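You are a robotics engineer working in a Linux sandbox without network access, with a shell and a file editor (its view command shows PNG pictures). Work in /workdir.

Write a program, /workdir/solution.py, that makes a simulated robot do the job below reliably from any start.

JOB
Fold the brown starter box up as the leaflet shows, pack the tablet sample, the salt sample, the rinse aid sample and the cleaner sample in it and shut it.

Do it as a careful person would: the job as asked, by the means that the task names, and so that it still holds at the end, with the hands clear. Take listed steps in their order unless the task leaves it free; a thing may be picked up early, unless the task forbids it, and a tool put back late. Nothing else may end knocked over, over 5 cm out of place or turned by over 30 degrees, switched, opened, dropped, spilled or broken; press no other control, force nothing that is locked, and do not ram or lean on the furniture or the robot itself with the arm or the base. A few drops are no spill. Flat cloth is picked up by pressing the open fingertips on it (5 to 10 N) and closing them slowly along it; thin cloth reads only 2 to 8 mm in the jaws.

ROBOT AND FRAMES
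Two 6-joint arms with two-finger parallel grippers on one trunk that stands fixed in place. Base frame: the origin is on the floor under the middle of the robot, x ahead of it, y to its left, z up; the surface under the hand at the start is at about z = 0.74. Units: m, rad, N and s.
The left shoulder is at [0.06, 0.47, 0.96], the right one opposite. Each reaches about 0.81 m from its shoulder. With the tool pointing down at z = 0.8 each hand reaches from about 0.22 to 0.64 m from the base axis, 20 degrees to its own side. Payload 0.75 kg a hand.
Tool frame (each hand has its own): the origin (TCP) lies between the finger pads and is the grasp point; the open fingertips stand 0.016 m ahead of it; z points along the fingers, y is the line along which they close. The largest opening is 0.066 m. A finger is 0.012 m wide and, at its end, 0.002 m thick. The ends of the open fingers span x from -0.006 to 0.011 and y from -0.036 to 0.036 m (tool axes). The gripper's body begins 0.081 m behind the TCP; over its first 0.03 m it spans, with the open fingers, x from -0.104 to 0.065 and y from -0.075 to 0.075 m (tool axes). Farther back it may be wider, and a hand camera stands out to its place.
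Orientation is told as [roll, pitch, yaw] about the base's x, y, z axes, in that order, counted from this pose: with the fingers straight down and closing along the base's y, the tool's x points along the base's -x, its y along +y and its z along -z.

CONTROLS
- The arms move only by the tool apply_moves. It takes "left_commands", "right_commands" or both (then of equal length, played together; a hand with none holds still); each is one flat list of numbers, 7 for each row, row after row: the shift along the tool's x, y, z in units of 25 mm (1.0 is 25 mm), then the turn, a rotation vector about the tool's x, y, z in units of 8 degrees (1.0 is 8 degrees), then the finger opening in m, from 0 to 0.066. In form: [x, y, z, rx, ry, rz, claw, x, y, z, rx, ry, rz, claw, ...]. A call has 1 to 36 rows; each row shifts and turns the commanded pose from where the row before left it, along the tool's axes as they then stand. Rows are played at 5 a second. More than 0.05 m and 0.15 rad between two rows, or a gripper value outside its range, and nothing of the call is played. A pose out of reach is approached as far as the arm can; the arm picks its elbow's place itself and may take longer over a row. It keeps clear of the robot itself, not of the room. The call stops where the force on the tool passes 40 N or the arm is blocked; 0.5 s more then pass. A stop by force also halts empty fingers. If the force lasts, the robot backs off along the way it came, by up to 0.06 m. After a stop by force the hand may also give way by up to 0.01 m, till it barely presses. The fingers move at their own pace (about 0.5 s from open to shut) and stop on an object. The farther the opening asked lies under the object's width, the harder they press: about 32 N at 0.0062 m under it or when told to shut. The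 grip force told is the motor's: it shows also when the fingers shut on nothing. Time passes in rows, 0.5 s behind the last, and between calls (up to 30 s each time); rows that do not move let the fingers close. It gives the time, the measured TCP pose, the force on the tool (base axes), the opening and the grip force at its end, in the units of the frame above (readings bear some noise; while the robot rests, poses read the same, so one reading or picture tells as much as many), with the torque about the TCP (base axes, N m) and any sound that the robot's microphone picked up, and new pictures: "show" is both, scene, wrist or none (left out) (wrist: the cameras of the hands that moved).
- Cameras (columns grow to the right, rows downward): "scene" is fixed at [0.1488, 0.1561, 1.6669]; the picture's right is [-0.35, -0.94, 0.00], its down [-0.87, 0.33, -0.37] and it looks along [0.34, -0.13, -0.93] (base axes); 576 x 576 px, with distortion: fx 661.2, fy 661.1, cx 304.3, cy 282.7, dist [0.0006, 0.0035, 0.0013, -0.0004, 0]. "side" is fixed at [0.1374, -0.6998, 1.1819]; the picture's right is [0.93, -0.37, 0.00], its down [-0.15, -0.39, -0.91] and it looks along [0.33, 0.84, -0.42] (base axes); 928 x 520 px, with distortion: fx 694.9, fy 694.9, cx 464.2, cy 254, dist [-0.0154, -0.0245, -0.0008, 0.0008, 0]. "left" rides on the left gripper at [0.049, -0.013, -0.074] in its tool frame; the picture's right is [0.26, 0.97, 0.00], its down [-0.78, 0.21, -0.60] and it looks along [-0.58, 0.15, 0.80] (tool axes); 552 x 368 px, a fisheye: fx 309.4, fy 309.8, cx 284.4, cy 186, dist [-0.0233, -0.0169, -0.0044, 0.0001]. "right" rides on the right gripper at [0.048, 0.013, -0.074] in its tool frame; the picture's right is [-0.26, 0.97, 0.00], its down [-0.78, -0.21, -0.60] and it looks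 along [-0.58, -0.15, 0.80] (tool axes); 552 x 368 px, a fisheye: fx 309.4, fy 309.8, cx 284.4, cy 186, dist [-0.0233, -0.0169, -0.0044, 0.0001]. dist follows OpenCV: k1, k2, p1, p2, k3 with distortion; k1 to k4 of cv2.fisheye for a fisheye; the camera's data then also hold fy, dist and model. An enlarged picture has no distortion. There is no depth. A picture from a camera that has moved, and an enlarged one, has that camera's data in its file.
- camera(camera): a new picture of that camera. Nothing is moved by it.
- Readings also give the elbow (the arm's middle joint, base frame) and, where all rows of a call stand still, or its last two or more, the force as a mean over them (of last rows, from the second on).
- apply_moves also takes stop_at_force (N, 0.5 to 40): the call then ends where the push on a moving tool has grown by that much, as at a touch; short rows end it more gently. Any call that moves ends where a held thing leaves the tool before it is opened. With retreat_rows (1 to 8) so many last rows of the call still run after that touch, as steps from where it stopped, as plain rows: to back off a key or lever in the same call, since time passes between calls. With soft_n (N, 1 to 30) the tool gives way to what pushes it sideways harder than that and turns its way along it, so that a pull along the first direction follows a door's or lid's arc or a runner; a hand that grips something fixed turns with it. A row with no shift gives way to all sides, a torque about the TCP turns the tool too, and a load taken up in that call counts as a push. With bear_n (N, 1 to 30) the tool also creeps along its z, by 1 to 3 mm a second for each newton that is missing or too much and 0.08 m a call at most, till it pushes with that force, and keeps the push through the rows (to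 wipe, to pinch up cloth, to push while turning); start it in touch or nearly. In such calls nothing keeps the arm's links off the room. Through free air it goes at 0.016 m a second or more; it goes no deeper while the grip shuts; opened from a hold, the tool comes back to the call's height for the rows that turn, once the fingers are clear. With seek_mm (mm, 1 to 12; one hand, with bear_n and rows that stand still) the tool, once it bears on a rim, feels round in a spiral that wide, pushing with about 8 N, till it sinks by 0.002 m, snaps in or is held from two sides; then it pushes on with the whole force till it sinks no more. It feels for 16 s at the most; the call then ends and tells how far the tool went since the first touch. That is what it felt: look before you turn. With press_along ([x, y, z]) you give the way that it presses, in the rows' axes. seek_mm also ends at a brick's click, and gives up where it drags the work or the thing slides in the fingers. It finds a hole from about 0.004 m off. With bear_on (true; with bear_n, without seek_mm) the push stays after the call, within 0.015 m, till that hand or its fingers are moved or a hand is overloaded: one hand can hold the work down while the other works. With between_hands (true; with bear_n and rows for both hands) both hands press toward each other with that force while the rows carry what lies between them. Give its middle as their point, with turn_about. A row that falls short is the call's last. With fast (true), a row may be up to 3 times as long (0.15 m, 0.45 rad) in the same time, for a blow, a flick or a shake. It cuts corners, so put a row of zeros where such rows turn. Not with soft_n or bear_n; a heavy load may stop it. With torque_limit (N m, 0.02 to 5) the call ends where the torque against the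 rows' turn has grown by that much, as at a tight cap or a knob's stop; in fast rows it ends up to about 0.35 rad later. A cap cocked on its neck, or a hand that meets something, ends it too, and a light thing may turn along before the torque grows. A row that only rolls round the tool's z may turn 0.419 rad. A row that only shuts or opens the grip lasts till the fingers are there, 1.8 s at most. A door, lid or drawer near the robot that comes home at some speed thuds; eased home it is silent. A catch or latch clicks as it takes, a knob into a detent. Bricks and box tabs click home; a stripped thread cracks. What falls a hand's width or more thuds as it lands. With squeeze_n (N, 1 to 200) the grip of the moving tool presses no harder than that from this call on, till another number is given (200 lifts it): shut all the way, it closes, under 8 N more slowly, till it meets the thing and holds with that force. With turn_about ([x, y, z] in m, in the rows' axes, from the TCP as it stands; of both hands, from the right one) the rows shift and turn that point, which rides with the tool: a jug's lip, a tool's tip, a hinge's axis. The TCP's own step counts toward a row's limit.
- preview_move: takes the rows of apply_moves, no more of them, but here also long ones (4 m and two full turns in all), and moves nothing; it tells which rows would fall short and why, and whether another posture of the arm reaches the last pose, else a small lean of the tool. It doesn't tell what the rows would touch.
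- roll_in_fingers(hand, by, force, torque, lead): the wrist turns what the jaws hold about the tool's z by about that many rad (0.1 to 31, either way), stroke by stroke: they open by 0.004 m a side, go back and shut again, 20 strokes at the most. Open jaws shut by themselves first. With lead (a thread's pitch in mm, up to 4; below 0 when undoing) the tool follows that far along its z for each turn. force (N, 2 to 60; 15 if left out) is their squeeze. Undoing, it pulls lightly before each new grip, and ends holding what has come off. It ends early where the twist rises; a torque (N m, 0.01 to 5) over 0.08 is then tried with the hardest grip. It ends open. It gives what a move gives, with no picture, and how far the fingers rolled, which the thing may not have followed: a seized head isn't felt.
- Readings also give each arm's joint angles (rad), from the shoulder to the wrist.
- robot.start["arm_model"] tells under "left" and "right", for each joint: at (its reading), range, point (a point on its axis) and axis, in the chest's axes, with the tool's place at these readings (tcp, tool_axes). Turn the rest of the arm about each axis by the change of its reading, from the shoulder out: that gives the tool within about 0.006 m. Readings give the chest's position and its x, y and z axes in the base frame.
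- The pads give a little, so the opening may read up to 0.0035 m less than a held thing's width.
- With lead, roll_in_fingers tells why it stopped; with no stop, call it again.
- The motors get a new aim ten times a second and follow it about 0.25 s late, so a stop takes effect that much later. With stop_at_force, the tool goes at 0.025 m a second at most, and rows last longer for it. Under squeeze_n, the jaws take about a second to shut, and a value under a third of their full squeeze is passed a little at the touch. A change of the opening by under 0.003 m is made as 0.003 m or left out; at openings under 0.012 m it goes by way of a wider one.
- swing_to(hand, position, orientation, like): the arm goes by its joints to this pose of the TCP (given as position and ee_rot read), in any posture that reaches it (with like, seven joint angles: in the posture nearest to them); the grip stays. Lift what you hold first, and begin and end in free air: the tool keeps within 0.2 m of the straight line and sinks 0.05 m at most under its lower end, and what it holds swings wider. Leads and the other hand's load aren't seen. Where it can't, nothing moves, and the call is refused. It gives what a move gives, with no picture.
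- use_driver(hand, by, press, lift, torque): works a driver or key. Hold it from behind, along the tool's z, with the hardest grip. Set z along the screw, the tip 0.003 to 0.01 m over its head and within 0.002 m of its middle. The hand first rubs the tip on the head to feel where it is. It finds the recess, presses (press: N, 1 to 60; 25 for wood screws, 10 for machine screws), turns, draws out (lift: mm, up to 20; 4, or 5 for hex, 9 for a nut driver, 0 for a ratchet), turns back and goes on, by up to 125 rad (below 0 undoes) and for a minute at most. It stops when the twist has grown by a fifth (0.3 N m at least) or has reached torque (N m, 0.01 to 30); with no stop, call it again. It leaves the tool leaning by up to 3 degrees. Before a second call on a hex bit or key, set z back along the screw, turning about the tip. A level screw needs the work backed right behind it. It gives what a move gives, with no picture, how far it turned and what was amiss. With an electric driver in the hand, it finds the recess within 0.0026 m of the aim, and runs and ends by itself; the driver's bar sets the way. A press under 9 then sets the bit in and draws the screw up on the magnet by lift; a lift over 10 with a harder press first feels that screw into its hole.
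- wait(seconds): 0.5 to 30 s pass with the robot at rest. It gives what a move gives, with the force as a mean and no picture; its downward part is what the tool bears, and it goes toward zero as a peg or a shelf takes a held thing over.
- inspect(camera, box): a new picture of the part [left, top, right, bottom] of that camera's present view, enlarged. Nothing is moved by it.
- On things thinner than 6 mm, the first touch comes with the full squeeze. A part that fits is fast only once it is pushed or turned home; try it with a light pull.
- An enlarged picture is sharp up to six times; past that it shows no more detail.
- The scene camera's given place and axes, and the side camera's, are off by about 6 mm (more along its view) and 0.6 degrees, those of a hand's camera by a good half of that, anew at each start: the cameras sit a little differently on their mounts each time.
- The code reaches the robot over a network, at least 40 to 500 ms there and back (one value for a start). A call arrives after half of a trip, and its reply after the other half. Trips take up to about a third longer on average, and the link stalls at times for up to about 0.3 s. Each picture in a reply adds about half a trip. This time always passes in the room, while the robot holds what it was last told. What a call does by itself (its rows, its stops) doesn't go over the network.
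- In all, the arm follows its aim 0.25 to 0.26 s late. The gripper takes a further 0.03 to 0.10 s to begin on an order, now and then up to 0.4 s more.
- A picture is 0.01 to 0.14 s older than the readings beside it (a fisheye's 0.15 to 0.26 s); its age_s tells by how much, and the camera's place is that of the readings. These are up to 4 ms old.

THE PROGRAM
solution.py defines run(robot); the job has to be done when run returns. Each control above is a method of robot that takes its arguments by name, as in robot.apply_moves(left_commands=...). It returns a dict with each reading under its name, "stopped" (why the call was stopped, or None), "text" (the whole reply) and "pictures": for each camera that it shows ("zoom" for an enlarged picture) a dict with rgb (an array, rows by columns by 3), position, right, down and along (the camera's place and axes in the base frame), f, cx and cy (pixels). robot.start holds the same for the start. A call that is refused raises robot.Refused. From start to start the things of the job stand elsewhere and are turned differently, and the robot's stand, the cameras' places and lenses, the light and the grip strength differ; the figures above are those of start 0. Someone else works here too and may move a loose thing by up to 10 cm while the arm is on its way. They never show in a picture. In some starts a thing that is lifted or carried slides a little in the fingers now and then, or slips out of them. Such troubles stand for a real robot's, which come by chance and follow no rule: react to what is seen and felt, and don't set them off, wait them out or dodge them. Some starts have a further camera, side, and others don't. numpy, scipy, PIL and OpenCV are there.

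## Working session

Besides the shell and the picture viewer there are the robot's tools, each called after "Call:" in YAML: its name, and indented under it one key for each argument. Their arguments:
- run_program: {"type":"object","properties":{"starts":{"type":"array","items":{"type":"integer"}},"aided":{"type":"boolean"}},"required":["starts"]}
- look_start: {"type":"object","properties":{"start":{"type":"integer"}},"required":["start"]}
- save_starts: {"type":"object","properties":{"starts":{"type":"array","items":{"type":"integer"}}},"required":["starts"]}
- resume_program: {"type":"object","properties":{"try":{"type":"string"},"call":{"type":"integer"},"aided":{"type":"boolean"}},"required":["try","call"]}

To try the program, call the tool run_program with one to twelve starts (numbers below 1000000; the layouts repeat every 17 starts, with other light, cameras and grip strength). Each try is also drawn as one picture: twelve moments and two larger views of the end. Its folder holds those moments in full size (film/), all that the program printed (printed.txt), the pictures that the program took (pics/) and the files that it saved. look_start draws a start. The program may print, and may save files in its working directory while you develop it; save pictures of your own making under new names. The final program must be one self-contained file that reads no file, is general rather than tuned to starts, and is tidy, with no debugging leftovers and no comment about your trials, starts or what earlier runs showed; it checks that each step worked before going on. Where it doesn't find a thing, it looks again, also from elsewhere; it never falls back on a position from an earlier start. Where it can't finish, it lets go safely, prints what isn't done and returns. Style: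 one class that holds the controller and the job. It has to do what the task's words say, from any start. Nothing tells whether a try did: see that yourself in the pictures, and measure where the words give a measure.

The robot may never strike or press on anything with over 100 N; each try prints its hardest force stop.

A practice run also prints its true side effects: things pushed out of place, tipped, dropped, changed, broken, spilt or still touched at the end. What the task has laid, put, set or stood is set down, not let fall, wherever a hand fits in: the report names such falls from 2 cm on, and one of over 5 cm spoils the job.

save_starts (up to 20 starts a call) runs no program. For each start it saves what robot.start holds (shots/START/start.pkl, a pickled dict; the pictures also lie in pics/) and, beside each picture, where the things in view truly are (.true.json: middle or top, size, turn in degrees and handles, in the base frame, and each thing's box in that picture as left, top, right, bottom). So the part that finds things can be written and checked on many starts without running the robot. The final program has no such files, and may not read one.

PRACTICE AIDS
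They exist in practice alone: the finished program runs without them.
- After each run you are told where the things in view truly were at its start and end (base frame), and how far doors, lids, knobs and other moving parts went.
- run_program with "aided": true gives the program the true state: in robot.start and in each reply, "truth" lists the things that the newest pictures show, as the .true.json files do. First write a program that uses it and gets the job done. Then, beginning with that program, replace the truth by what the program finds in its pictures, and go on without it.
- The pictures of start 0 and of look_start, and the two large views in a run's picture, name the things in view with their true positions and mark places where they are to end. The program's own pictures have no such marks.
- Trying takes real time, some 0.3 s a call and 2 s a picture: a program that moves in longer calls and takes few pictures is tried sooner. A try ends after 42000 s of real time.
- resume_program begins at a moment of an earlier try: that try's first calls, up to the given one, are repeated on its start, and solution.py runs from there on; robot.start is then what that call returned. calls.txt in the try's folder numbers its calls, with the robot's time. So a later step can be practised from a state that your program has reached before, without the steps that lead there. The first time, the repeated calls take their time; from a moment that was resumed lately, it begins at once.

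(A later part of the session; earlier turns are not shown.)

```bash
cd /workdir && cat src/30_vision* src/35_things*
```

```text
    # ------------------------------------------------------------------ cameras

    @staticmethod
    def given_camera(picture):
        left, _, right = np.linalg.svd(np.stack([picture["right"], picture["down"], picture["along"]], 1))
        return np.array(picture["position"], float), left @ right

    @staticmethod
    def lens(picture, points):
        """Pixels of points given in the camera's axes."""
        x, y, z = points[..., 0], points[..., 1], points[..., 2]
        if picture.get("model") == "fisheye":
            radius = np.hypot(x, y) + 1e-12
            angle = np.minimum(np.arctan2(radius, z), 1.4)
            scale = angle * np.polyval(np.r_[picture["dist"][::-1], 1], angle ** 2) / radius
            a, b = x * scale, y * scale
        else:
            a, b = x / z, y / z
            if picture.get("model") == "radial":
                k1, k2, p1, p2, k3 = picture["dist"]
                r2 = a * a + b * b
                scale = 1 + r2 * (k1 + r2 * (k2 + r2 * k3))
                a, b = (a * scale + 2 * p1 * a * b + p2 * (r2 + 2 * a * a),
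                        b * scale + p1 * (r2 + 2 * b * b) + 2 * p2 * a * b)
        return np.stack([picture["cx"] + picture["f"] * a, picture["cy"] + picture.get("fy", picture["f"]) * b], -1)

    def wrist_mount(self, hand, estimate):
        place, axes = self.mount[hand]
        values = estimate[SLOTS[hand]]
        return place + values[6:9], turn(values[9:12]) @ axes

    def camera_pose(self, view, estimate=None):
        estimate = self.estimate if estimate is None else estimate
        name = view["camera"]
        values = estimate[SLOTS[name]]
        if name == "scene":
            place, axes = self.given_camera(self.scene_camera)
            return place + values[:3], turn(values[3:]) @ axes
        tcp, tool, _, _ = self.chain(name, view["joints"][name] + values[:6])
        place, axes = self.wrist_mount(name, estimate)
        return tcp + tool @ place, tool @ axes

    def project(self, view, points, estimate=None):
        place, axes = self.camera_pose(view, estimate)
        return self.lens(view, (points - place) @ axes)

    def as_view(self, camera, picture):
        """A picture together with the arms' readings, and the maps that edges are sought in."""
        view = dict(picture, camera=camera)
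        view["joints"] = {hand: self.read_joints(hand) for hand in HANDS}
        view["widths"] = {hand: self.reply[hand + "_width"] for hand in HANDS}
        colour = cv2.GaussianBlur(np.asarray(picture["rgb"], np.float32), (0, 0), 0.7)
        view["brown"] = (colour[..., 0] - colour[..., 2]) / (colour.sum(-1) + 60)
        view["light"] = np.log(colour.mean(-1) + 12)
        return view

    def look(self, camera, point=None, size=None):
        """A new view; of the scene camera, with a point, enlarged to the square of that size around it."""
        if point is None:
            return self.as_view(camera, self.robot.camera(camera=camera)["pictures"][camera])
        whole = dict(self.scene_camera, camera="scene")
        height, width = whole["rgb"].shape[:2]
        u, v = self.project(whole, np.asarray(point))
        half = min(size / 2 * whole["f"] / np.linalg.norm(point - whole["position"]), min(width, height) / 2)
        u, v = np.clip(u, half, width - half), np.clip(v, half, height - half)
        box = [int(u - half), int(v - half), int(u + half), int(v + half)]
        return self.as_view("scene", self.robot.inspect(camera="scene", box=box)["pictures"]["zoom"])

    @staticmethod
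    def sample(image, pixels):
        pixels = pixels.astype(np.float32)
        return cv2.remap(image, pixels[..., 0], pixels[..., 1], cv2.INTER_LINEAR, borderMode=cv2.BORDER_REPLICATE)

    def hidden_by_arms(self, view):
        """The pixels that the robot's own arms may cover."""
        mask = np.zeros(view["brown"].shape, np.uint8)
        place, axes = self.camera_pose(view)
        for hand in HANDS:
            q = view["joints"][hand] + self.estimate[SLOTS[hand]][:6]
            parts = self.arm_parts(hand, q, view["widths"][hand])
            if hand == view["camera"]:
                parts = [piece for finger in parts[:2] for piece in (finger[:8], finger[4:])]
            for part in parts:
                local = (np.vstack([part, ((part[:, None] + part) / 2).reshape(-1, 3)]) - place) @ axes
                local = local[local[:, 2] > 0.004]
                if len(local) > 2:
                    pixels = np.clip(self.lens(view, local), -4000, 4000).astype(np.int32)
                    cv2.fillConvexPoly(mask, cv2.convexHull(pixels), 1)
        mask = cv2.dilate(mask, np.ones((7, 7), np.uint8))
        mask[:3], mask[-3:], mask[:, :3], mask[:, -3:] = 1, 1, 1, 1
        if view.get("model") == "fisheye":
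            v, u = np.indices(mask.shape)
            mask[np.hypot(u - view["cx"], v - view["cy"]) > 0.95 * view["f"]] = 1
        return mask.astype(np.float32)

    # ------------------------------------------------------------------ the box as a model

    @staticmethod
    def cut_edges():
        """Points along the cut edges of each panel, with their outward directions."""
        edges = {}
        for name, (_, _, _, corners, cuts) in PANELS.items():
            corners = np.array(corners, float)
            points, normals = [], []
            for cut in cuts:
                a, b = corners[int(cut, 16)], corners[(int(cut, 16) + 1) % len(corners)]
                normal = unit([b[1] - a[1], a[0] - b[0], 0])
                normal *= np.sign(normal[:2] @ ((a + b) / 2 - corners.mean(0)))
                count = max(1, int(np.linalg.norm(b - a) / 4))
                for share in (np.arange(count) + 0.5) / count:
                    points.append([*(a + (b - a) * share), 0])
                    normals.append(normal)
            if points:
                edges[name] = np.array(points) * MM, np.array(normals)
        return edges

    def panel_frames(self, estimate=None):
        """For each panel, the shift and the turn that take its flat coordinates into the room."""
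        estimate = self.estimate if estimate is None else estimate
        x, y, yaw = estimate[SLOTS["box"]]
        frames = {"base": (np.array([x, y, TABLE + CARD * MM / 2]), about_z(yaw))}
        for name in FOLDS:
            parent, pivot, axis, _, _ = PANELS[name]
            pivot = np.array([*pivot, 0]) * MM
            fold = turn(np.array([*axis, 0]) * estimate[SLOTS[name]][0])
            shift, axes = frames[parent]
            frames[name] = shift + axes @ (pivot - fold @ pivot), axes @ fold
        return frames

    def on_box(self, x, y, z):
        """A point given in mm in the box's axes, z counted from the table."""
        place = self.estimate[SLOTS["box"]]
        return np.array([place[0], place[1], TABLE]) + about_z(place[2]) @ np.array([x, y, z]) * MM

    def in_box(self, point):
        place = self.estimate[SLOTS["box"]]
        return (point - [place[0], place[1], TABLE]) @ about_z(place[2]) / MM

    def yaw(self):
        return self.estimate[SLOTS["box"]][2]

    def covered(self, points, eye, frames, skip):
        """Which points lie behind a panel as seen from eye."""
        hidden = np.zeros(len(points), bool)
        for name, (shift, axes) in frames.items():
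            if name == skip:
                continue
            local, origin = (points - shift) @ axes / MM, (eye - shift) @ axes / MM
            behind = local[:, 2] * np.sign(origin[2]) < 0
            share = origin[2] / np.where(behind, origin[2] - local[:, 2], 1)
            hit = origin[:2] + (local[:, :2] - origin[:2]) * share[:, None]
            hull = cv2.convexHull(np.array(PANELS[name][3], np.float32))[:, 0]
            along = unit(np.roll(hull, -1, 0) - hull)
            offset = hit[:, None] - hull
            inside = (along[:, 0] * offset[..., 1] - along[:, 1] * offset[..., 0]).min(1) > -2
            hidden |= behind & inside
        return hidden

    def seek_steps(self, view, pixels, normals, reach, image, least, mask=None):
        """Along each normal, the strongest drop of the image within reach; tells where and whether found."""
        steps = np.arange(-reach - 3, reach + 3.1, 0.5)
        line = pixels[:, None] + normals[:, None] * steps[:, None]
        profile = self.sample(image, line)
        drop = cv2.GaussianBlur(profile[:, :-4] - profile[:, 4:], (5, 1), 1.0)
        if mask is not None:
            blocked = self.sample(mask, line)
            drop[blocked[:, :-4] + blocked[:, 4:] > 0] = 0
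        peak = np.zeros(drop.shape, bool)
        peak[:, 1:-1] = (drop[:, 1:-1] >= drop[:, :-2]) & (drop[:, 1:-1] > drop[:, 2:])
        best = np.argmax(drop * peak / (1 + (steps[2:-2] / reach) ** 2), 1).clip(1, drop.shape[1] - 2)
        a, b, c = (drop[np.arange(len(best)), best + k] for k in (-1, 0, 1))
        offset = steps[best + 2] + 0.25 * np.clip((a - c) / np.minimum(a + c - 2 * b, -1e-9), -1, 1)
        return pixels + normals * offset[:, None], b > least

    def image_normals(self, view, local, along, outward):
        """Pixels of edge points in the camera's axes, and the outward normals of the edges in the picture."""
        pixels = self.lens(view, local)
        tangent = unit(self.lens(view, local + along * 1e-4) - pixels)
        normals = np.stack([tangent[:, 1], -tangent[:, 0]], 1)
        side = ((self.lens(view, local + outward * 1e-4) - pixels) * normals).sum(1)
        return pixels, normals * np.sign(side)[:, None], np.abs(side) / 0.1

    def match_card(self, view, reach):
        """Pair the visible cut edges of the model with edges in the picture."""
        eye, camera = self.camera_pose(view)
        frames = self.panel_frames()
        mask = self.hidden_by_arms(view)
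        names, flat, world, along, outward = [], [], [], [], []
        for name, (points, normals) in self.edges.items():
            shift, axes = frames[name]
            face = np.sign((eye - shift) @ axes[:, 2]) * CARD * MM / 2
            points = points + [0, 0, face]
            spots = shift + points @ axes.T
            free = ~self.covered(spots, eye, frames, name)
            beyond = spots + normals @ axes.T * 4 * MM + unit(spots - eye) * 0.3
            free &= ~self.covered(beyond, eye, frames, name)
            names += [name] * free.sum()
            flat.append(points[free])
            world.append(spots[free])
            outward.append(normals[free] @ axes.T)
            along.append(np.cross(axes[:, 2], outward[-1]))
        names, flat = np.array(names), np.vstack(flat)
        local = (np.vstack(world) - eye) @ camera
        pixels, normals, scale = self.image_normals(view, local, np.vstack(along) @ camera, np.vstack(outward) @ camera)
        seen = (local[:, 2] > 0.02) & (self.sample(mask, pixels[None])[0] == 0)
        if not seen.any():
            return None
        targets, found = self.seek_steps(view, pixels[seen], normals[seen], reach, view["brown"], 0.025, mask)
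        names, flat = names[seen], flat[seen]
        groups = [(name, np.flatnonzero(names == name)) for name in np.unique(names)]

        def misses(estimate):
            spots, placed = np.empty_like(flat), self.panel_frames(estimate)
            for name, rows in groups:
                spots[rows] = placed[name][0] + flat[rows] @ placed[name][1].T
            return ((self.project(view, spots, estimate) - targets) * normals[seen]).sum(1)

        return dict(misses=misses, found=found, names=names, targets=targets, weight=1.0, view=view)

    def match_fingers(self, view, reach):
        """Pair the outlines of a hand's own fingertips with the picture: this ties its camera to them."""
        hand = view["camera"]
        points, along = [], []
        for side in (-1, 1):
            for a, b in np.array(FINGER_OUTLINE) * MM:
                for share in np.linspace(0.15, 0.9, 6):
                    points.append((a + (b - a) * share + [0, view["widths"][hand] / 2, 0]) * [1, side, 1])
                    along.append(unit(b - a) * [1, side, 1])
        points, along = np.array(points), np.array(along)
        place, axes = self.wrist_mount(hand, self.estimate)
        inside = np.array([1.0, 36.5, 5.0]) * MM * np.c_[np.ones(36), np.sign(points[:, 1]), np.ones(36)]
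        pixels, normals, _ = self.image_normals(view, (points - place) @ axes, along @ axes, (points - inside) @ axes)
        targets, found = self.seek_steps(view, pixels, normals, min(reach, 25), -view["light"], 0.15)

        def misses(estimate):
            place, axes = self.wrist_mount(hand, estimate)
            return ((self.lens(view, (points - place) @ axes) - targets) * normals).sum(1)

        return dict(misses=misses, found=found, names=np.array(["finger"] * 36), targets=targets, weight=0.5, view=view)

    def refine(self, views, free, reaches, prior=None, spread=None, fingers=False):
        """Move the free unknowns till the model's edges lie on those in the views; returns the last pairing."""
        index = np.arange(len(SPREAD))
        columns = np.concatenate([index[SLOTS[name]] for name in free])
        prior = self.estimate.copy() if prior is None else prior
        spread = SPREAD if spread is None else spread
        matches = []
        for reach in reaches:
            matches = [self.match_card(view, reach) for view in views]
            if fingers:
                matches += [self.match_fingers(view, reach) for view in views if view["camera"] in free[:2]
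                            and view["camera"] != "scene"]
            matches = [match for match in matches if match and match["found"].any()]
            scale = max(0.7, reach / 6)
            for match in matches:
                base = match["misses"](self.estimate)
                idle = np.concatenate([index[SLOTS[name]] for name in ("left", "right", "scene")
                                       if name != match["view"]["camera"]])
                match["slope"] = np.stack([base * 0 if column in idle else
                                           (match["misses"](self.estimate + 1e-5 * (index == column)) - base) / 1e-5
                                           for column in columns], 1)
            for _ in range(4):
                normal = np.diag(spread[columns] ** -2.0)
                pull = (self.estimate - prior)[columns] * spread[columns] ** -2.0
                for match in matches:
                    misses = match["misses"](self.estimate)
                    weights = match["weight"] * match["found"] / (1 + (misses / scale) ** 2) / (3 * scale) ** 2
                    normal += match["slope"].T @ (match["slope"] * weights[:, None])
                    pull += match["slope"].T @ (weights * misses)
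                self.estimate[columns] -= np.linalg.solve(normal, pull)
        for match in matches:
            match["good"] = match["found"] & (np.abs(match["misses"](self.estimate)) < 1.5)
        return matches

    @staticmethod
    def agreement(matches):
        """The share of the model's visible edge points that the pictures bear out."""
        return sum(match["good"].sum() for match in matches) / max(30, sum(len(match["good"]) for match in matches))

    def table_map(self, view, image, height, cell, x_range=(0.12, 0.86), y_range=(-0.55, 0.55)):
        """An image redrawn as a map of the level at that height above the table: rows along x, columns along y."""
        x, y = np.meshgrid(np.arange(*x_range, cell), np.arange(*y_range, cell), indexing="ij")
        pixels = self.project(view, np.stack([x, y, np.full_like(x, TABLE + height)], -1))
        inside = ((pixels > 0) & (pixels < np.array(image.shape[1::-1]) - 1)).all(-1)
        return self.sample(image, pixels), inside, x, y

    def spot_blank(self, view):
        """Search the whole table for the outline of the flat blank."""
        cell = 0.004
        brown, inside, x, y = self.table_map(view, view["brown"], 0.0, cell, (0.0, 0.86), (-0.7, 0.7))
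        inside &= self.table_map(view, self.hidden_by_arms(view), 0.0, cell, (0.0, 0.86), (-0.7, 0.7))[0] == 0
        low, high = np.percentile(brown[inside & (x > 0.3) & (x < 0.65) & (np.abs(y) < 0.22)], (15, 85))
        card = (np.clip((brown - (low + high) / 2) / (high - low) * 4, -1, 1) * (inside & (x > 0.22))).astype(np.float32)
        best = (-np.inf,)
        for yaw in np.arange(0, 360, 3) * DEG:
            shape = np.zeros((131, 131), np.uint8)
            for _, _, _, corners, _ in PANELS.values():
                corners = (np.array(corners) - [0, 59]) @ about_z(yaw)[:2, :2].T * MM / cell + 65
                cv2.fillPoly(shape, [np.round(corners[:, ::-1] * 8).astype(np.int32)], 1, shift=3)
            pattern = 2.0 * shape - cv2.dilate(shape, np.ones((9, 9), np.uint8))
            pattern -= 0.7 * cv2.erode(shape, np.ones((9, 9), np.uint8))
            score = cv2.filter2D(card, -1, pattern.astype(np.float32), borderType=cv2.BORDER_CONSTANT)
            at = np.unravel_index(score.argmax(), score.shape)
            best = max(best, (score[at], *(np.array([x[at], y[at]]) - about_z(yaw)[:2, 1] * 0.059), wrap(yaw)))
        self.estimate[SLOTS["box"]] = best[1:]
        return self.agreement(self.refine([view], ["box"], (10, 6, 4, 3)))

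    def survey_postures(self, hand):
        """Postures that show the blank to a hand's camera while they exercise every joint."""
        side, middle = SIDE[hand], self.on_box(0, 50, 0)
        for heading, tilt, roll, distance in ((50, 8, -110, 0.17), (95, 35, -130, 0.13), (50, 42, -70, 0.13),
                                              (5, 35, -10, 0.13), (50, 0, -10, 0.10), (100, 35, -20, 0.16),
                                              (50, 40, 40, 0.19), (5, 30, 100, 0.12), (50, 8, 100, 0.18),
                                              (95, 30, 70, 0.12)):
            tool = attitude(-side * heading, tilt, -side * roll)
            point = middle - tool[:, 2] * distance
            point[0] = max(point[0], 0.29)
            point[2] = max(point[2], TABLE + 0.11)
            for _ in range(20):
                q = self.posture(hand, point, tool)
                if self.in_range(q) and q[2] > 0.6:
                    yield q
                    break
                point = point + unit((SHOULDER[hand] - point) * [0.3, 1, 0]) * 0.012

    def calibrate(self):
        """Find the blank, and from views of it the true joint angles and the true places of the cameras."""
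        for hand in HANDS:
            self.swing(hand, self.parked(hand))
        self.spot_blank(self.look("scene"))
        views = [self.look("scene", self.on_box(0, 59, 0), 0.56)]
        for hand in HANDS:
            for q in self.survey_postures(hand):
                self.swing(hand, q)
                self.reply = self.robot.wait(seconds=0.5)
                views.append(self.look(hand))
            self.swing(hand, self.parked(hand))
        return self.fit_survey(views)

    def fit_survey(self, views):
        prior = np.zeros(len(SPREAD))
        prior[SLOTS["box"]] = self.estimate[SLOTS["box"]]
        matches = self.refine(views, ["left", "right", "scene", "box"], (60, 45, 30, 18, 10, 6, 4, 3), prior, fingers=True)
        for hand in HANDS:
            self.aim[hand] = self.aim[hand] + self.estimate[SLOTS[hand]][:6]
        return matches


    # ------------------------------------------------------------------ the samples and whatever else stands about

    @staticmethod
    def tints(view):
        """The log of red and of blue over green, counted from the grey of the room, and the brightness."""
        colour = cv2.GaussianBlur(np.asarray(view["rgb"], np.float32), (0, 0), 0.8) + 4
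        tint, bright = np.log(colour[..., ::2] / colour[..., 1:2]), colour.mean(-1)
        grey = (bright > 45) & (bright < 220) & (np.linalg.norm(tint - [0.02, -0.08], axis=-1) < 0.16)
        return (tint - np.median(np.vstack([tint[grey], [(0.02, -0.08)] * 500]), 0)).astype(np.float32), bright

    def on_level(self, view, pixel, height):
        """The point at a height above the table that a pixel shows."""
        eye, axes = self.camera_pose(view)
        ray = np.array([0.0, 0.0, 1.0])
        for _ in range(25):
            ray = unit(ray + np.r_[(pixel - self.lens(view, ray)) / view["f"] * 0.8, 0] * ray[2])
        ray = axes @ ray
        return eye + ray * (TABLE + height - eye[2]) / min(ray[2], -0.05)

    def floor_at(self, point):
        x, y, _ = self.in_box(np.r_[point[:2], TABLE])
        return CARD * MM * (abs(x) < 91 and -71 < y < 250)

    def block(self, place, size):
        """The corners of a sample at a place (x, y, yaw)."""
        return np.r_[place[:2], TABLE + self.floor_at(place)] + (CORNERS * size * MM) @ about_z(place[2]).T

    def fit_block(self, view, votes, middle, size):
        """The place at which a block's outline takes in the most votes, and how well it then covers them."""
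        def outline(place):
            mask = np.zeros(votes.shape, np.uint8)
            pixels = np.clip(self.project(view, self.block(place, size)), -2000, 2000)
            return cv2.fillConvexPoly(mask, cv2.convexHull(np.round(pixels * 16).astype(np.int32)), 1, shift=4)

        def loss(place):
            return -cv2.mean(votes, outline(place))[0]

        place = min((np.r_[middle[:2], yaw] for yaw in np.arange(0, 180, 15) * DEG), key=loss)
        for step in (4, 1.5):
            simplex = place + np.vstack([np.zeros(3), np.diag([MM, MM, 2 * DEG]) * step])
            place = minimize(loss, place, method="Nelder-Mead", options=dict(initial_simplex=simplex, maxfev=60)).x
        inside = outline(place) > 0
        around = cv2.distanceTransform((~inside).astype(np.uint8), cv2.DIST_L2, 3) < 0.35 * np.sqrt(inside.sum())
        return place, (votes[inside] > 0).sum() / max(1, (inside | around & (votes > 0)).sum())

    def blobs_of(self, view, colour):
        """Patches of a tint, at several depths of it: the middle, the area, how pale it is and each pixel's vote for it."""
        tint, bright = self.tints(view)
        along = tint @ unit(colour) / np.linalg.norm(colour)
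        across = np.abs(tint @ (unit(colour)[::-1] * [1, -1])) / np.linalg.norm(colour)
        hidden = self.hidden_by_arms(view) > 0
        for depth in (0.4, 0.52, 0.7):
            blobs = ((along > depth) & (across < 0.3 * along + 0.05) & (bright > 18) & ~hidden).astype(np.uint8)
            blobs = cv2.morphologyEx(blobs, cv2.MORPH_CLOSE, np.ones((3, 3), np.uint8))
            blobs = cv2.morphologyEx(blobs, cv2.MORPH_OPEN, np.ones((3, 3), np.uint8))
            _, labels, stats, middles = cv2.connectedComponentsWithStats(blobs)
            for label in np.flatnonzero(stats[1:, cv2.CC_STAT_AREA] > 60) + 1:
                hull = cv2.convexHull(cv2.findNonZero((labels == label).astype(np.uint8)))
                filled = cv2.fillConvexPoly(np.zeros_like(blobs), hull, 1) > 0
                lettering = filled & (bright > np.median(bright[labels == label]))
                votes = np.where(hidden, 0, np.where((blobs > 0) | lettering, 1, np.where(filled, -0.3, -1)))
                pale = max(0, 0.8 - np.percentile(along[labels == label], 70))
                yield middles[label], filled.sum(), pale, votes.astype(np.float32)

    def spot_sample(self, view, name, near=None, within=0.03):
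        """The best match in a view for a sample that lies flat or on its side: (quality, place, size)."""
        (length, width, height), colour, _ = SAMPLES[name]
        best = (0.0, None, None)
        for pixel, area, pale, votes in self.blobs_of(view, colour):
            middle = self.on_level(view, pixel, 0.012)
            outline = self.project(view, self.block(middle, (length, width, height))).astype(np.float32)
            if (0.3 < area / (cv2.contourArea(cv2.convexHull(outline)) + 1) < 2.2 and 0.2 < middle[0] < 0.85
                    and abs(middle[1]) < 0.5 and (near is None or np.linalg.norm(middle[:2] - near[:2]) < within)):
                for size, doubt in (((length, width, height), pale), ((length, height, width), pale + 0.08)):
                    if best[0] < 0.93 - doubt:
                        place, quality = self.fit_block(view, votes, middle, size)
                        best = max(best, (quality - doubt, place, size), key=lambda match: match[0])
        return best

    def map_clutter(self, view):
        """Points on all coloured or black things on the table, but for the box and the samples."""
        tint, bright = self.tints(view)
        area = dict(height=0.012, cell=0.004, x_range=(0.27, 0.76), y_range=(-0.46, 0.46))
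        colour, inside, x, y = self.table_map(view, np.linalg.norm(tint, axis=-1), **area)
        bright = self.table_map(view, bright, **area)[0]
        known = self.hidden_by_arms(view).astype(np.uint8)
        shapes = [shift + np.c_[PANELS[name][3], np.zeros(len(PANELS[name][3]))] * MM @ axes.T
                  for name, (shift, axes) in self.panel_frames().items()]
        for shape in shapes + [self.block(place, size) for place, size in self.samples.values()]:
            cv2.fillConvexPoly(known, cv2.convexHull(self.project(view, shape).round().astype(np.int32)), 1)
        inside &= self.table_map(view, cv2.dilate(known, np.ones((9, 9), np.uint8)), **area)[0] == 0
        things = inside & ((colour > 0.2) | (bright < 0.4 * np.median(bright[inside & (np.abs(y) < 0.25)])))
        things = cv2.morphologyEx(things.astype(np.uint8), cv2.MORPH_OPEN, np.ones((3, 3), np.uint8))
        rim = (things > cv2.erode(things, np.ones((3, 3), np.uint8))) & (x > 0.305)
        self.clutter = np.vstack([np.c_[x[rim], y[rim], np.full(rim.sum(), TABLE + z)] for z in (0.015, 0.04)])
```

```bash
cd /workdir && cat exp/lib_a.py exp/all.py dev/mk.py dev/ck.py dev/last.sh dev/logs.sh dev/off.py; ls exp dev runs | head -150
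```

```text
class Base(Dev):
    verbose=0; only=None; cracks=False; aided=True
    def __init__(s,*a): super().__init__(*a); s.sidecam=getattr(s,'sidecam',None); s.notes=[]; s.checks=[]; s.ops=getattr(s,'ops',0)
    def note_choice(s,hand,cost,finger,stops,poses,lacks):
        if s.verbose: log('  choice',hand,'cost %.0f'%cost,'lacks',lacks.round(0),'at',s.in_box(stops[0][0]).round(0),'z',(stops[0][1][:,2]@about_z(s.yaw())).round(2),'q',np.degrees(poses[0][0]).round(0))
        if cost>15 and cost<250 or lacks.sum()>4: s.notes.append('%s%.0f%s'%(hand[0],cost,lacks.round().astype(int).tolist() if lacks.sum()>1 else ''))
    def peek(s,P=None,size=.2):
        s.look('scene',s.on_box(0,0,0) if P is None else P,size); f=s.robot.fresh
        return {k:round(x['now']) for k,x in f.items() if 'now' in x and abs(x['now'])>1.5 and (s.only is None or k in s.only)}
    def trace(s,hand,stops,finger=0,step=.005,most=5.0,extra=FREE):
        for st in stops:
            extra=super().trace(hand,[st],finger,step,most,extra)
            if s.verbose>2: s.side(st[0],.2)
            if s.verbose: log('    ',s.in_box(st[0]).round(0),'lag',((st[0]-s.tip(hand,finger))@about_z(s.yaw())/MM).round(0),'x',(extra@about_z(s.yaw())).round(1),'w%.0f'%(s.reply[hand+'_width']*1e3),'F',np.round(s.reply[hand+'_contact_force']).astype(int),'q',np.degrees(s.aim[hand]).round().astype(int),s.peek(st[0]) if s.verbose>1 else '')
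        if s.aided and s.doubtful: s.notes.append('held '+' '.join('%s%d'%kv for kv in s.peek(stops[-1][0]).items() if kv[0] in s.doubtful))
        return extra
    def note_step(s):
        if s.aided: s.notes.append('top '+' '.join('%s%d'%kv for kv in s.peek(None,.5).items() if abs(kv[1]-s.angle(kv[0]))>2.5))
    def note_clamp(s,h,t): s.notes.append('%d:%.0f'%(t,s.reply[h+'_width']*1e3))
    def note_seen(s,n,q,p): s.notes.append('seen %.2f %s'%(q,None if p is None else ((p-s.samples[n][0])*[1e3,1e3,57]).round().astype(int).tolist()))
    def fit_box(s,views,names):
        before=s.estimate.copy(); s.robot.look_near(s); s.adopt()
        s.checks.append(dict(views=[i for i,v in enumerate(s.views) if any(v['rgb'] is w['rgb'] for w in views)],names=list(names),before=before,truth=s.estimate.copy(),fresh=set(s.robot.recent),op=s.op,samples=dict(s.samples)))
        s.robot.recent=set(); b=s.estimate[SLOTS['box']]; d=(b-before[SLOTS['box']]); d[2]=wrap(d[2])
        log('%2d c%d t%.0f %s'%(s.ops,s.robot.n,s.reply['time'],s.op),'|',' '.join(s.notes),'=>',' '.join('%s%.0f'%(k,s.angle(k)) for k in FOLDS if abs(s.estimate-s.last)[SLOTS[k]]>2*DEG),'@%.0f,%.0f,%.0f'%(b[0]*1e3,b[1]*1e3,b[2]/DEG) if s.op=='drag' or np.abs(d*[1e3,1e3,100]).max()>2.5 else '','d%s'%(d*[1e3,1e3,57]).round().astype(int).tolist() if np.abs(d*[1e3,1e3,100]).max()>2.5 else '')
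        s.notes=[]; s.op=''
    def check(s):
        s.robot.recent=set(); super().check(); s.last=s.estimate.copy(); s.checkpoint(str(s.ops)); s.ops+=1
    def calibrate(s):
        super().calibrate(); s.last=s.estimate.copy(); s.op='cal'; s.check()
    def back_off(s): s.notes.append('BACKOFF'); super().back_off()
def _tag(name):
    def f(s,*a,**k):
        s.op=' '.join([name]+[str(x) for x in a if isinstance(x,str) and x not in HANDS]); return getattr(StarterBoxJob,name)(s,*a,**k)
    setattr(Base,name,f)
for _n in('drag','pry','tilt_box','fold_over','fold_ear','roll_front','pack','pull_sample','raise_back','shut_lid'): _tag(_n)
def print(*a):
    if 'stopped' not in a[0]: log('   PRINT',*a)
class Exp(Base):
    def main(s):
        if not s.ops: s.calibrate(); s.survey_table()
        if s.angle('wing+')<12 and s.angle('wing-')<12: s.fold_tray()
        if s.angle('back')<10: s.fold_lid(); s.fill()
        s.shut(); log('DONE')
"""mk.py exp.py [run_dir checkpoint]: builds solution.py for a practice run"""
import sys,glob,pickle,base64,zlib
src=''.join(open(f).read() for f in sorted(glob.glob('src/[1-8]*.py')))+open('dev/devlib.py').read()+''.join(open(f).read() for f in sorted(glob.glob('exp/lib_*.py')))+open(sys.argv[1]).read()
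st='None'
if len(sys.argv)>2:
    d=glob.glob(f'runs/{sys.argv[2]}'+('' if '_' in sys.argv[2] else '*'))[0]; b=open(f'{d}/ck_{sys.argv[3]}.pkl','rb').read(); st=f'__import__("base64").b64decode({base64.b64encode(b)!r})'
    print('resume',d,'call',pickle.loads(b)['_n'])
src+=f'\ndef run(robot): devrun(robot,Exp,{st})\n'
compile(src,'s','exec'); open('solution.py','w').write(src)
exec(open('/workdir/dev/off.py').read())
def log(*a): builtins.print(*a)
class Halt(Exception): pass
class Off(Dev):
    def note_choice(s,hand,cost,finger,stops,poses,lacks):
        if getattr(s,'quiet',0): return
        print('  choice',hand,'cost %.0f'%cost,'lacks',lacks.round(0),'at',s.in_box(stops[0][0]).round(0),'z',(stops[0][1][:,2]@about_z(s.yaw())).round(2))
        for q,w in poses[::2]: print('      q',np.degrees(q).round(0))
    def play(s,*a,**k): raise Halt()
    def swing(s,*a,**k): raise Halt()
def ck(run,n,cls=Off):
    d=glob.glob(f'/workdir/runs/{run}*')[0]
    return cls(FakeRobot({}),open(f'{d}/ck_{n}.pkl','rb').read())
def plan(f,*a):
    try: f(*a)
    except Halt: pass
#!/bin/bash
cd /workdir; d=$(ls -d runs/* | tail -1); echo $d; cut -c1-${1:-220} $d/log.txt
#!/bin/bash
# logs.sh n [width]
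cd /workdir; for d in $(ls -d runs/* | tail -$1); do echo "== $d"; cut -c1-${2:-200} $d/log.txt; done
import glob,pickle,sys
OFFLINE=True
exec(''.join(open(f).read() for f in sorted(glob.glob('/workdir/src/[1-8]*.py')))+open('/workdir/dev/devlib.py').read())
class FakeRobot:
    Refused=Exception
    def __init__(s,start): s.start=start
def fresh(start): return Dev(FakeRobot(pickle.load(open(f'/workdir/shots/{start}/start.pkl','rb'))))
def loadrun(run):
    d=glob.glob(f'/workdir/runs/{run}*')[0]; D=pickle.load(open(d+'/views.pkl','rb')); j=fresh(0); j.mount=D['mount']; j.scene_camera=D['scene_camera']; j.estimate=D['estimate']; V=[]
    for v in D['views']:
        w=StarterBoxJob.as_view(j,v['camera'],v); w.update(v); V.append(w)
    return j,V
def grid(ims,cols,out='/workdir/view/a.png',scale=1):
    h=max(i.shape[0] for i in ims); w=max(i.shape[1] for i in ims); M=np.zeros((-(-len(ims)//cols)*h,cols*w,3),np.uint8)
    for k,i in enumerate(ims): M[k//cols*h:k//cols*h+i.shape[0],k%cols*w:k%cols*w+i.shape[1]]=i
    cv2.imwrite(out,cv2.resize(M,None,fx=scale,fy=scale,interpolation=cv2.INTER_AREA))
dev:
ck.py
devlib.py
fits.pkl
kin.py
last.sh
lib0.py
lib1.py
logs.sh
mk.py
mont.py
off.py
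rect.py
t.py
t2.py
t3.py
t4.py
t5.py
tr.py
vis.py

exp:
a.py
all.py
b.py
c.py
f1.py
f10.py
f11.py
f2.py
f3.py
f4.py
f5.py
f6.py
f7.py
f8.py
f9.py
lib_a.py
old
p1.py
six.py

runs:
002_start2
003_start2
004_start1
005_start10
005_start3
006_start4
006_start9
007_start3
007_start9
008_start12
008_start3
008_start7
009_start3
010_start3
011_start3
012_start3
013_start3
014_start3
015_start3
016_start3
017_start3
018_start3
019_start3
020_start3
021_start3
022_start3
023_start3
024_start3
025_start3
026_start3
027_start3
028_start3
029_start3
030_start3
031_start3
032_start3
033_start3
034_start3
035_start3
036_start3
037_start3
038_start3
039_start3
040_start3
041_start3
042_start3
043_start3
044_start3
045_start3
046_start3
047_start3
048_start3
049_start3
050_start3
051_start3
052_start3
053_start3
054_start3
055_start3
056_start3
057_start3
057_start5
058_start3
059_start3
060_start3
061_start3
062_start3
063_start0
063_start3
063_start5
063_start7
063_start9
064_start3
065_start3
066_start3
067_start3
068_start3
069_start3
070_start3
070_start5
071_start3
072_start3
073_start0
073_start1
073_start2
073_start3
073_start4
073_start5
073_start6
073_start7
074_start3
075_start3
076_start3
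077_start0
077_start3
077_start5
078_start3
079_start0
079_start3
079_start5
080_start3
081_start3
081_start5
082_start3
083_start3
084_start3
085_start3
```

```bash
cd /workdir && cat dev/devlib.py; cat runs/091_start3/log.txt | cut -c1-260; ls runs/091_start3 | head -50
```

```text
import pickle, builtins, time
np.set_printoptions(precision=2,suppress=True,linewidth=200)
_LOG=open('log.txt','w') if not globals().get('OFFLINE') else None
def log(*a): builtins.print(*a,file=_LOG,flush=True)
TN={'front wall':'front','wall top':'top','inner wall':'inner','back wall':'back','lid':'lid','lid flap':'flap'}
for _s,_m in(('right','+'),('left','-')): TN.update({_s+' side':'side'+_m,_s+' front ear':'ear'+_m,_s+' back ear':'rear'+_m,_s+' lid wing':'wing'+_m})
class Spy:
    def __init__(s,r,n=0): s.r=r; s.n=n; s.start=r.start; s.Refused=r.Refused; s.T={}; s.fresh={}; s.recent=set(); s.note(r.start)
    def look_near(s,j): pass
    def note(s,r):
        t=r.get('truth') or []
        if isinstance(t,dict): t=t['things']
        s.fresh={}
        for x in t:
            n=x['name'].replace('brown starter box ',''); s.fresh[TN.get(n,n.replace('brown starter ',''))]=x
        s.T.update(s.fresh); s.recent|=set(s.fresh)
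    def __getattr__(s,k):
        def f(**a):
            r=getattr(s.r,k)(**a); s.n+=1
            if r.get('pictures'): s.note(r)
            if r.get('stopped'): log('   STOP call',s.n,r['stopped'][:75])
            for l in r.get('text','').split('\n'):
                if any(w in l for w in('sound','heard','click','short','microphone','reach')): log('   TEXT call',s.n,l.replace('approached as far as the arm can','')[:130])
            return r
        return f
KEEP=('estimate','sent','aim','heading','trim','push','width','mount','scene_camera')
class Dev(StarterBoxJob):
    def __init__(s,robot,state=None):
        s.shots=0; s.views=[]
        if state is None: super().__init__(Spy(robot))
        else:
            st=pickle.loads(state); s.__dict__.update(st); s.robot=Spy(robot,st['_n']); s.robot.T={**st.get('_T',{}),**s.robot.T}; s.edges=s.cut_edges(); s.grids=s.panel_grids()
            s.scene_camera['rgb']=np.zeros((576,576,3),np.uint8)
    def checkpoint(s,name):
        st={k:v for k,v in s.__dict__.items() if k not in('robot','edges','grids','views','shots','checks')}; st['_n']=s.robot.n; st['_T']=s.robot.T
        st['scene_camera']={k:v for k,v in s.scene_camera.items() if k!='rgb'}; st['reply']={k:v for k,v in s.reply.items() if k not in('pictures','arm_model','truth')}
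        open(f'ck_{name}.pkl','wb').write(pickle.dumps(st))
    def as_view(s,camera,picture):
        v=super().as_view(camera,picture); s.views.append(dict({k:x for k,x in v.items() if k not in('brown','light')},T=dict(s.robot.T),fresh=list(s.robot.fresh),est=s.estimate.copy(),n=s.robot.n)); return v
    def dump(s): pickle.dump(dict(views=s.views,mount=s.mount,scene_camera=s.scene_camera,estimate=s.estimate,checks=getattr(s,'checks',[])),open('views.pkl','wb'))
    def rep(s,h,f=0,tag=''):
        q=s.joints(h); p=s.in_box(s.tip(h,f)); a=s.in_box(s.tip(h,f,s.aim[h],s.width[h]))
        log('t%.0f c%d'%(s.reply['time'],s.robot.n),tag,h,'aim',a.round(1),'tip',p.round(1),'dq',np.degrees(q-s.aim[h]).round(1),'F',s.reply[h+'_contact_force'],'w',s.reply[h+'_width'])
    def truth(s,P=None,size=0.36,tag=''):
        v=s.look('scene',s.on_box(0,0,0) if P is None else P,size); t=s.robot.fresh
        log('   TRUE',tag,{k:x['now'] for k,x in t.items() if 'now' in x and abs(x['now'])>0.5},[t['box'][k] for k in('centre','yaw','tilt')] if 'box' in t else ''); return v
    def adopt(s):
        T=s.robot.T; b=T['box']; yaw=b['yaw']*DEG
        s.estimate[SLOTS['box']]=[*b['centre'][:2],yaw]
        for k in FOLDS:
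            if k in s.robot.recent: s.estimate[SLOTS[k]]=T[k]['now']*DEG
    def side(s,P,size):
        c=s.sidecam; d=np.array(P)-c['position']; z=d@c['along']
        u=c['cx']+c['f']*(d@c['right'])/z; v=c['cy']+c['f']*(d@c['down'])/z
        H,W=520,928; hh=size/2*c['f']/z; hw=hh*W/H
        u=np.clip(u,hw,W-hw); v=np.clip(v,hh,H-hh)
        return s.robot.inspect(camera='side',box=[int(u-hw),int(v-hh),int(u+hw),int(v+hh)])
    def overlay(s,view,matches=(),scale=1,arms=False,wire=False):
        im=cv2.resize(np.ascontiguousarray(view['rgb'][:,:,::-1]),None,fx=scale,fy=scale,interpolation=cv2.INTER_CUBIC)
        px=lambda q:(int((q[0]+.5)*scale),int((q[1]+.5)*scale))
        if arms:
            m=cv2.resize(s.hidden_by_arms(view),None,fx=scale,fy=scale)>0.5; cs,_=cv2.findContours(m.astype(np.uint8),cv2.RETR_LIST,cv2.CHAIN_APPROX_NONE); cv2.drawContours(im,cs,-1,(255,255,0),1)
        if wire:
            for n,(sh,ax) in s.panel_frames().items():
                c=np.array(PANELS[n][3],float); c=np.vstack([np.linspace(a,b,6) for a,b in zip(c,np.roll(c,-1,0))]); P=sh+np.c_[c,c[:,0]*0]*MM@ax.T
                cv2.polylines(im,[np.array([px(q) for q in s.project(view,P)])],True,(255,255,255),1)
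        for m in matches:
            if m['view'] is view:
                for q,g,f in zip(m['targets'],m['good'],m['found']): cv2.circle(im,px(q),1,(0,255,0) if g else (0,0,255) if f else (255,0,0),-1)
        return im
def devrun(robot,cls,state=None):
    d=cls(robot,state)
    if state is None and 'side' in robot.start['pictures']: d.sidecam={k:v for k,v in robot.start['pictures']['side'].items() if k!='rgb'}
    try: d.main()
    except Exception:
        import traceback; log(traceback.format_exc()[-500:] if not isinstance(__import__('sys').exc_info()[1],Unfinished) else 'UNFINISHED'); builtins.print('EXC')
    finally: d.dump()
 0 c125 t167 cal |  =>  @395,-25,179 d[-3, -1, 0]
 1 c159 t224 pry | top  => side+7  
 2 c189 t275 pry | top side+40 side-8 front3 back11 => side+14 @391,-26,179 d[-3, -2, 0]
   TEXT call 197 left hand out of reach, : row 9 (row 9: the arm would meet the robot's body; short by 0.012 m and 0.0 rad)
   TEXT call 198 left hand out of reach, : row 1 (row 1: the arm would meet the robot's body; short by 0.009 m and 0.0 rad)
 3 c223 t332 fold_over side+ | l38[0, 16, 0, 0] held side+14 =>   
   TEXT call 232 left hand out of reach, : row 8 (row 8: the arm would meet the robot's body; short by 0.004 m and 0.0 rad)
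   TEXT call 233 left hand out of reach, : row 1 (row 1: the arm would meet the robot's body; short by 0.01 m and 0.017 rad)
   TEXT call 234 left hand out of reach, : row 1 (row 1: the arm would meet the robot's body; short by 0.013 m and 0.017 rad)
 4 c258 t390 fold_over side+ | l34[0, 13, 0, 0] held side+14 =>   
   TEXT call 264 left hand out of reach, : row 8 (row 8: the arm would meet the robot's body; short by 0.003 m and 0.0 rad)
 5 c291 t448 fold_over side+ | l30[0, 12, 0, 0] held side+145 ear+-22 rear+-22 => side+93 ear+-37 rear+-37 @401,-29,177 d[6, -2, -2]
 6 c310 t479 drag |  =>  @360,-27,179 d[5, 1, -1]
 7 c348 t535 tilt_box side- side+ | held side+93 side-36 top side-36 back9 wing-7 => side-16 wing-2  
 8 c386 t594 fold_over side- | held side-143 ear--18 rear--18 => side-88 ear--16 rear--16 @355,-27,180 d[-3, 0, 1]
 9 c418 t648 fold_ear ear- | held ear-130 side-79 rear--16 => side-76 ear-76  
10 c450 t703 fold_ear rear- | held rear-131 side-75 ear-75 => side-74 rear-76  
11 c466 t730 drag |  =>  @399,-30,180 d[4, -2, 0]
12 c499 t787 fold_ear ear+ | held ear+126 side+81 rear+-37 => side+81 ear+73  
13 c530 t842 fold_ear rear+ | r20 held rear+133 side+64 ear+73 => side+75 rear+78  
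14 c561 t892 pry | top top5 => top5  
15 c588 t938 pry | top inner8 top19 front32 => front14 top8 inner1 @400,-34,179 d[1, -5, -1]
16 c618 t988 fold_over front | held inner6 top15 front86 => front48  
   STOP call 635 stopped in row 2 (left hand): the force on the tool passed its limit at 40 
17 c652 t1040 roll_front | BACKOFF => front54 top29 inner5 ear+79 side-77 ear-78  
   TEXT call 678 heard: click, click
18 c695 t1104 roll_front | held inner47 top98 front88 ear+90 ear-90 side+90 side-90 -12:29 -12:27 -12:10 -16:10 -20:11 -24:13 => front89 top81 inner98 side+90 ear+90 side-90 ear-90  
19 c714 t1137 drag |  =>  @406,62,-180 d[6, -8, 0]
20 c753 t1196 tilt_box wing+ side- | held wing+40 side-91 top wing+40 => wing+17  
21 c791 t1254 fold_over wing+ | held wing+148 => wing+90  
22 c809 t1284 drag |  =>  @368,69,180 d[3, -1, 0]
23 c845 t1340 tilt_box wing- side+ | held side+90 wing-40 top wing-40 => wing-17 @364,69,180 d[-4, 0, 0]
24 c880 t1396 fold_over wing- | held wing-170 => wing-103 @367,66,179 d[3, -3, -1]
25 c897 t1423 drag |  =>  @391,52,179 d[6, -3, -1]
   STOP call 916 stopped in row 19 (left hand): the force on the tool passed its limit at 40
   STOP call 917 stopped in row 1 (left hand): the force on the tool passed its limit at 40 
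   STOP call 923 stopped (left hand): the force on the tool passed its limit at 41 N (the re
   STOP call 926 stopped (left hand): the force on the tool passed its limit at 48 N (the re
   views.append(self.glance(hand, (np.mean(centres, 0) + self.on_box(0, 0, 0) * 0.4) / 1.4))
                 ~~~~~~~~~~~^^^^^^^^^^^^^^^^^^^^^^^^^^^^^^^^^^^^^^^^^^^^^^^^^^^^^^^^^^^^^^^^
  File "solution.py", line 1408, in glance
    self.swing(hand, q)
    ~~~~~~~~~~^^^^^^^^^
  File "solution.py", line 336, in swing
    raise Setback(self.reply["stopped"].split(";")[0])
<run_path>.Setback: stopped (left hand): the force on the tool passed its limit at 48 N (the readings are from after the stop)

calls.txt
ck_0.pkl
ck_1.pkl
ck_10.pkl
ck_11.pkl
ck_12.pkl
ck_13.pkl
ck_14.pkl
ck_15.pkl
ck_16.pkl
ck_17.pkl
ck_18.pkl
ck_19.pkl
ck_2.pkl
ck_20.pkl
ck_21.pkl
ck_22.pkl
ck_23.pkl
ck_24.pkl
ck_25.pkl
ck_3.pkl
ck_4.pkl
ck_5.pkl
ck_6.pkl
ck_7.pkl
ck_8.pkl
ck_9.pkl
film
film.png
log.txt
pics
printed.txt
solution.py
views.pkl
```

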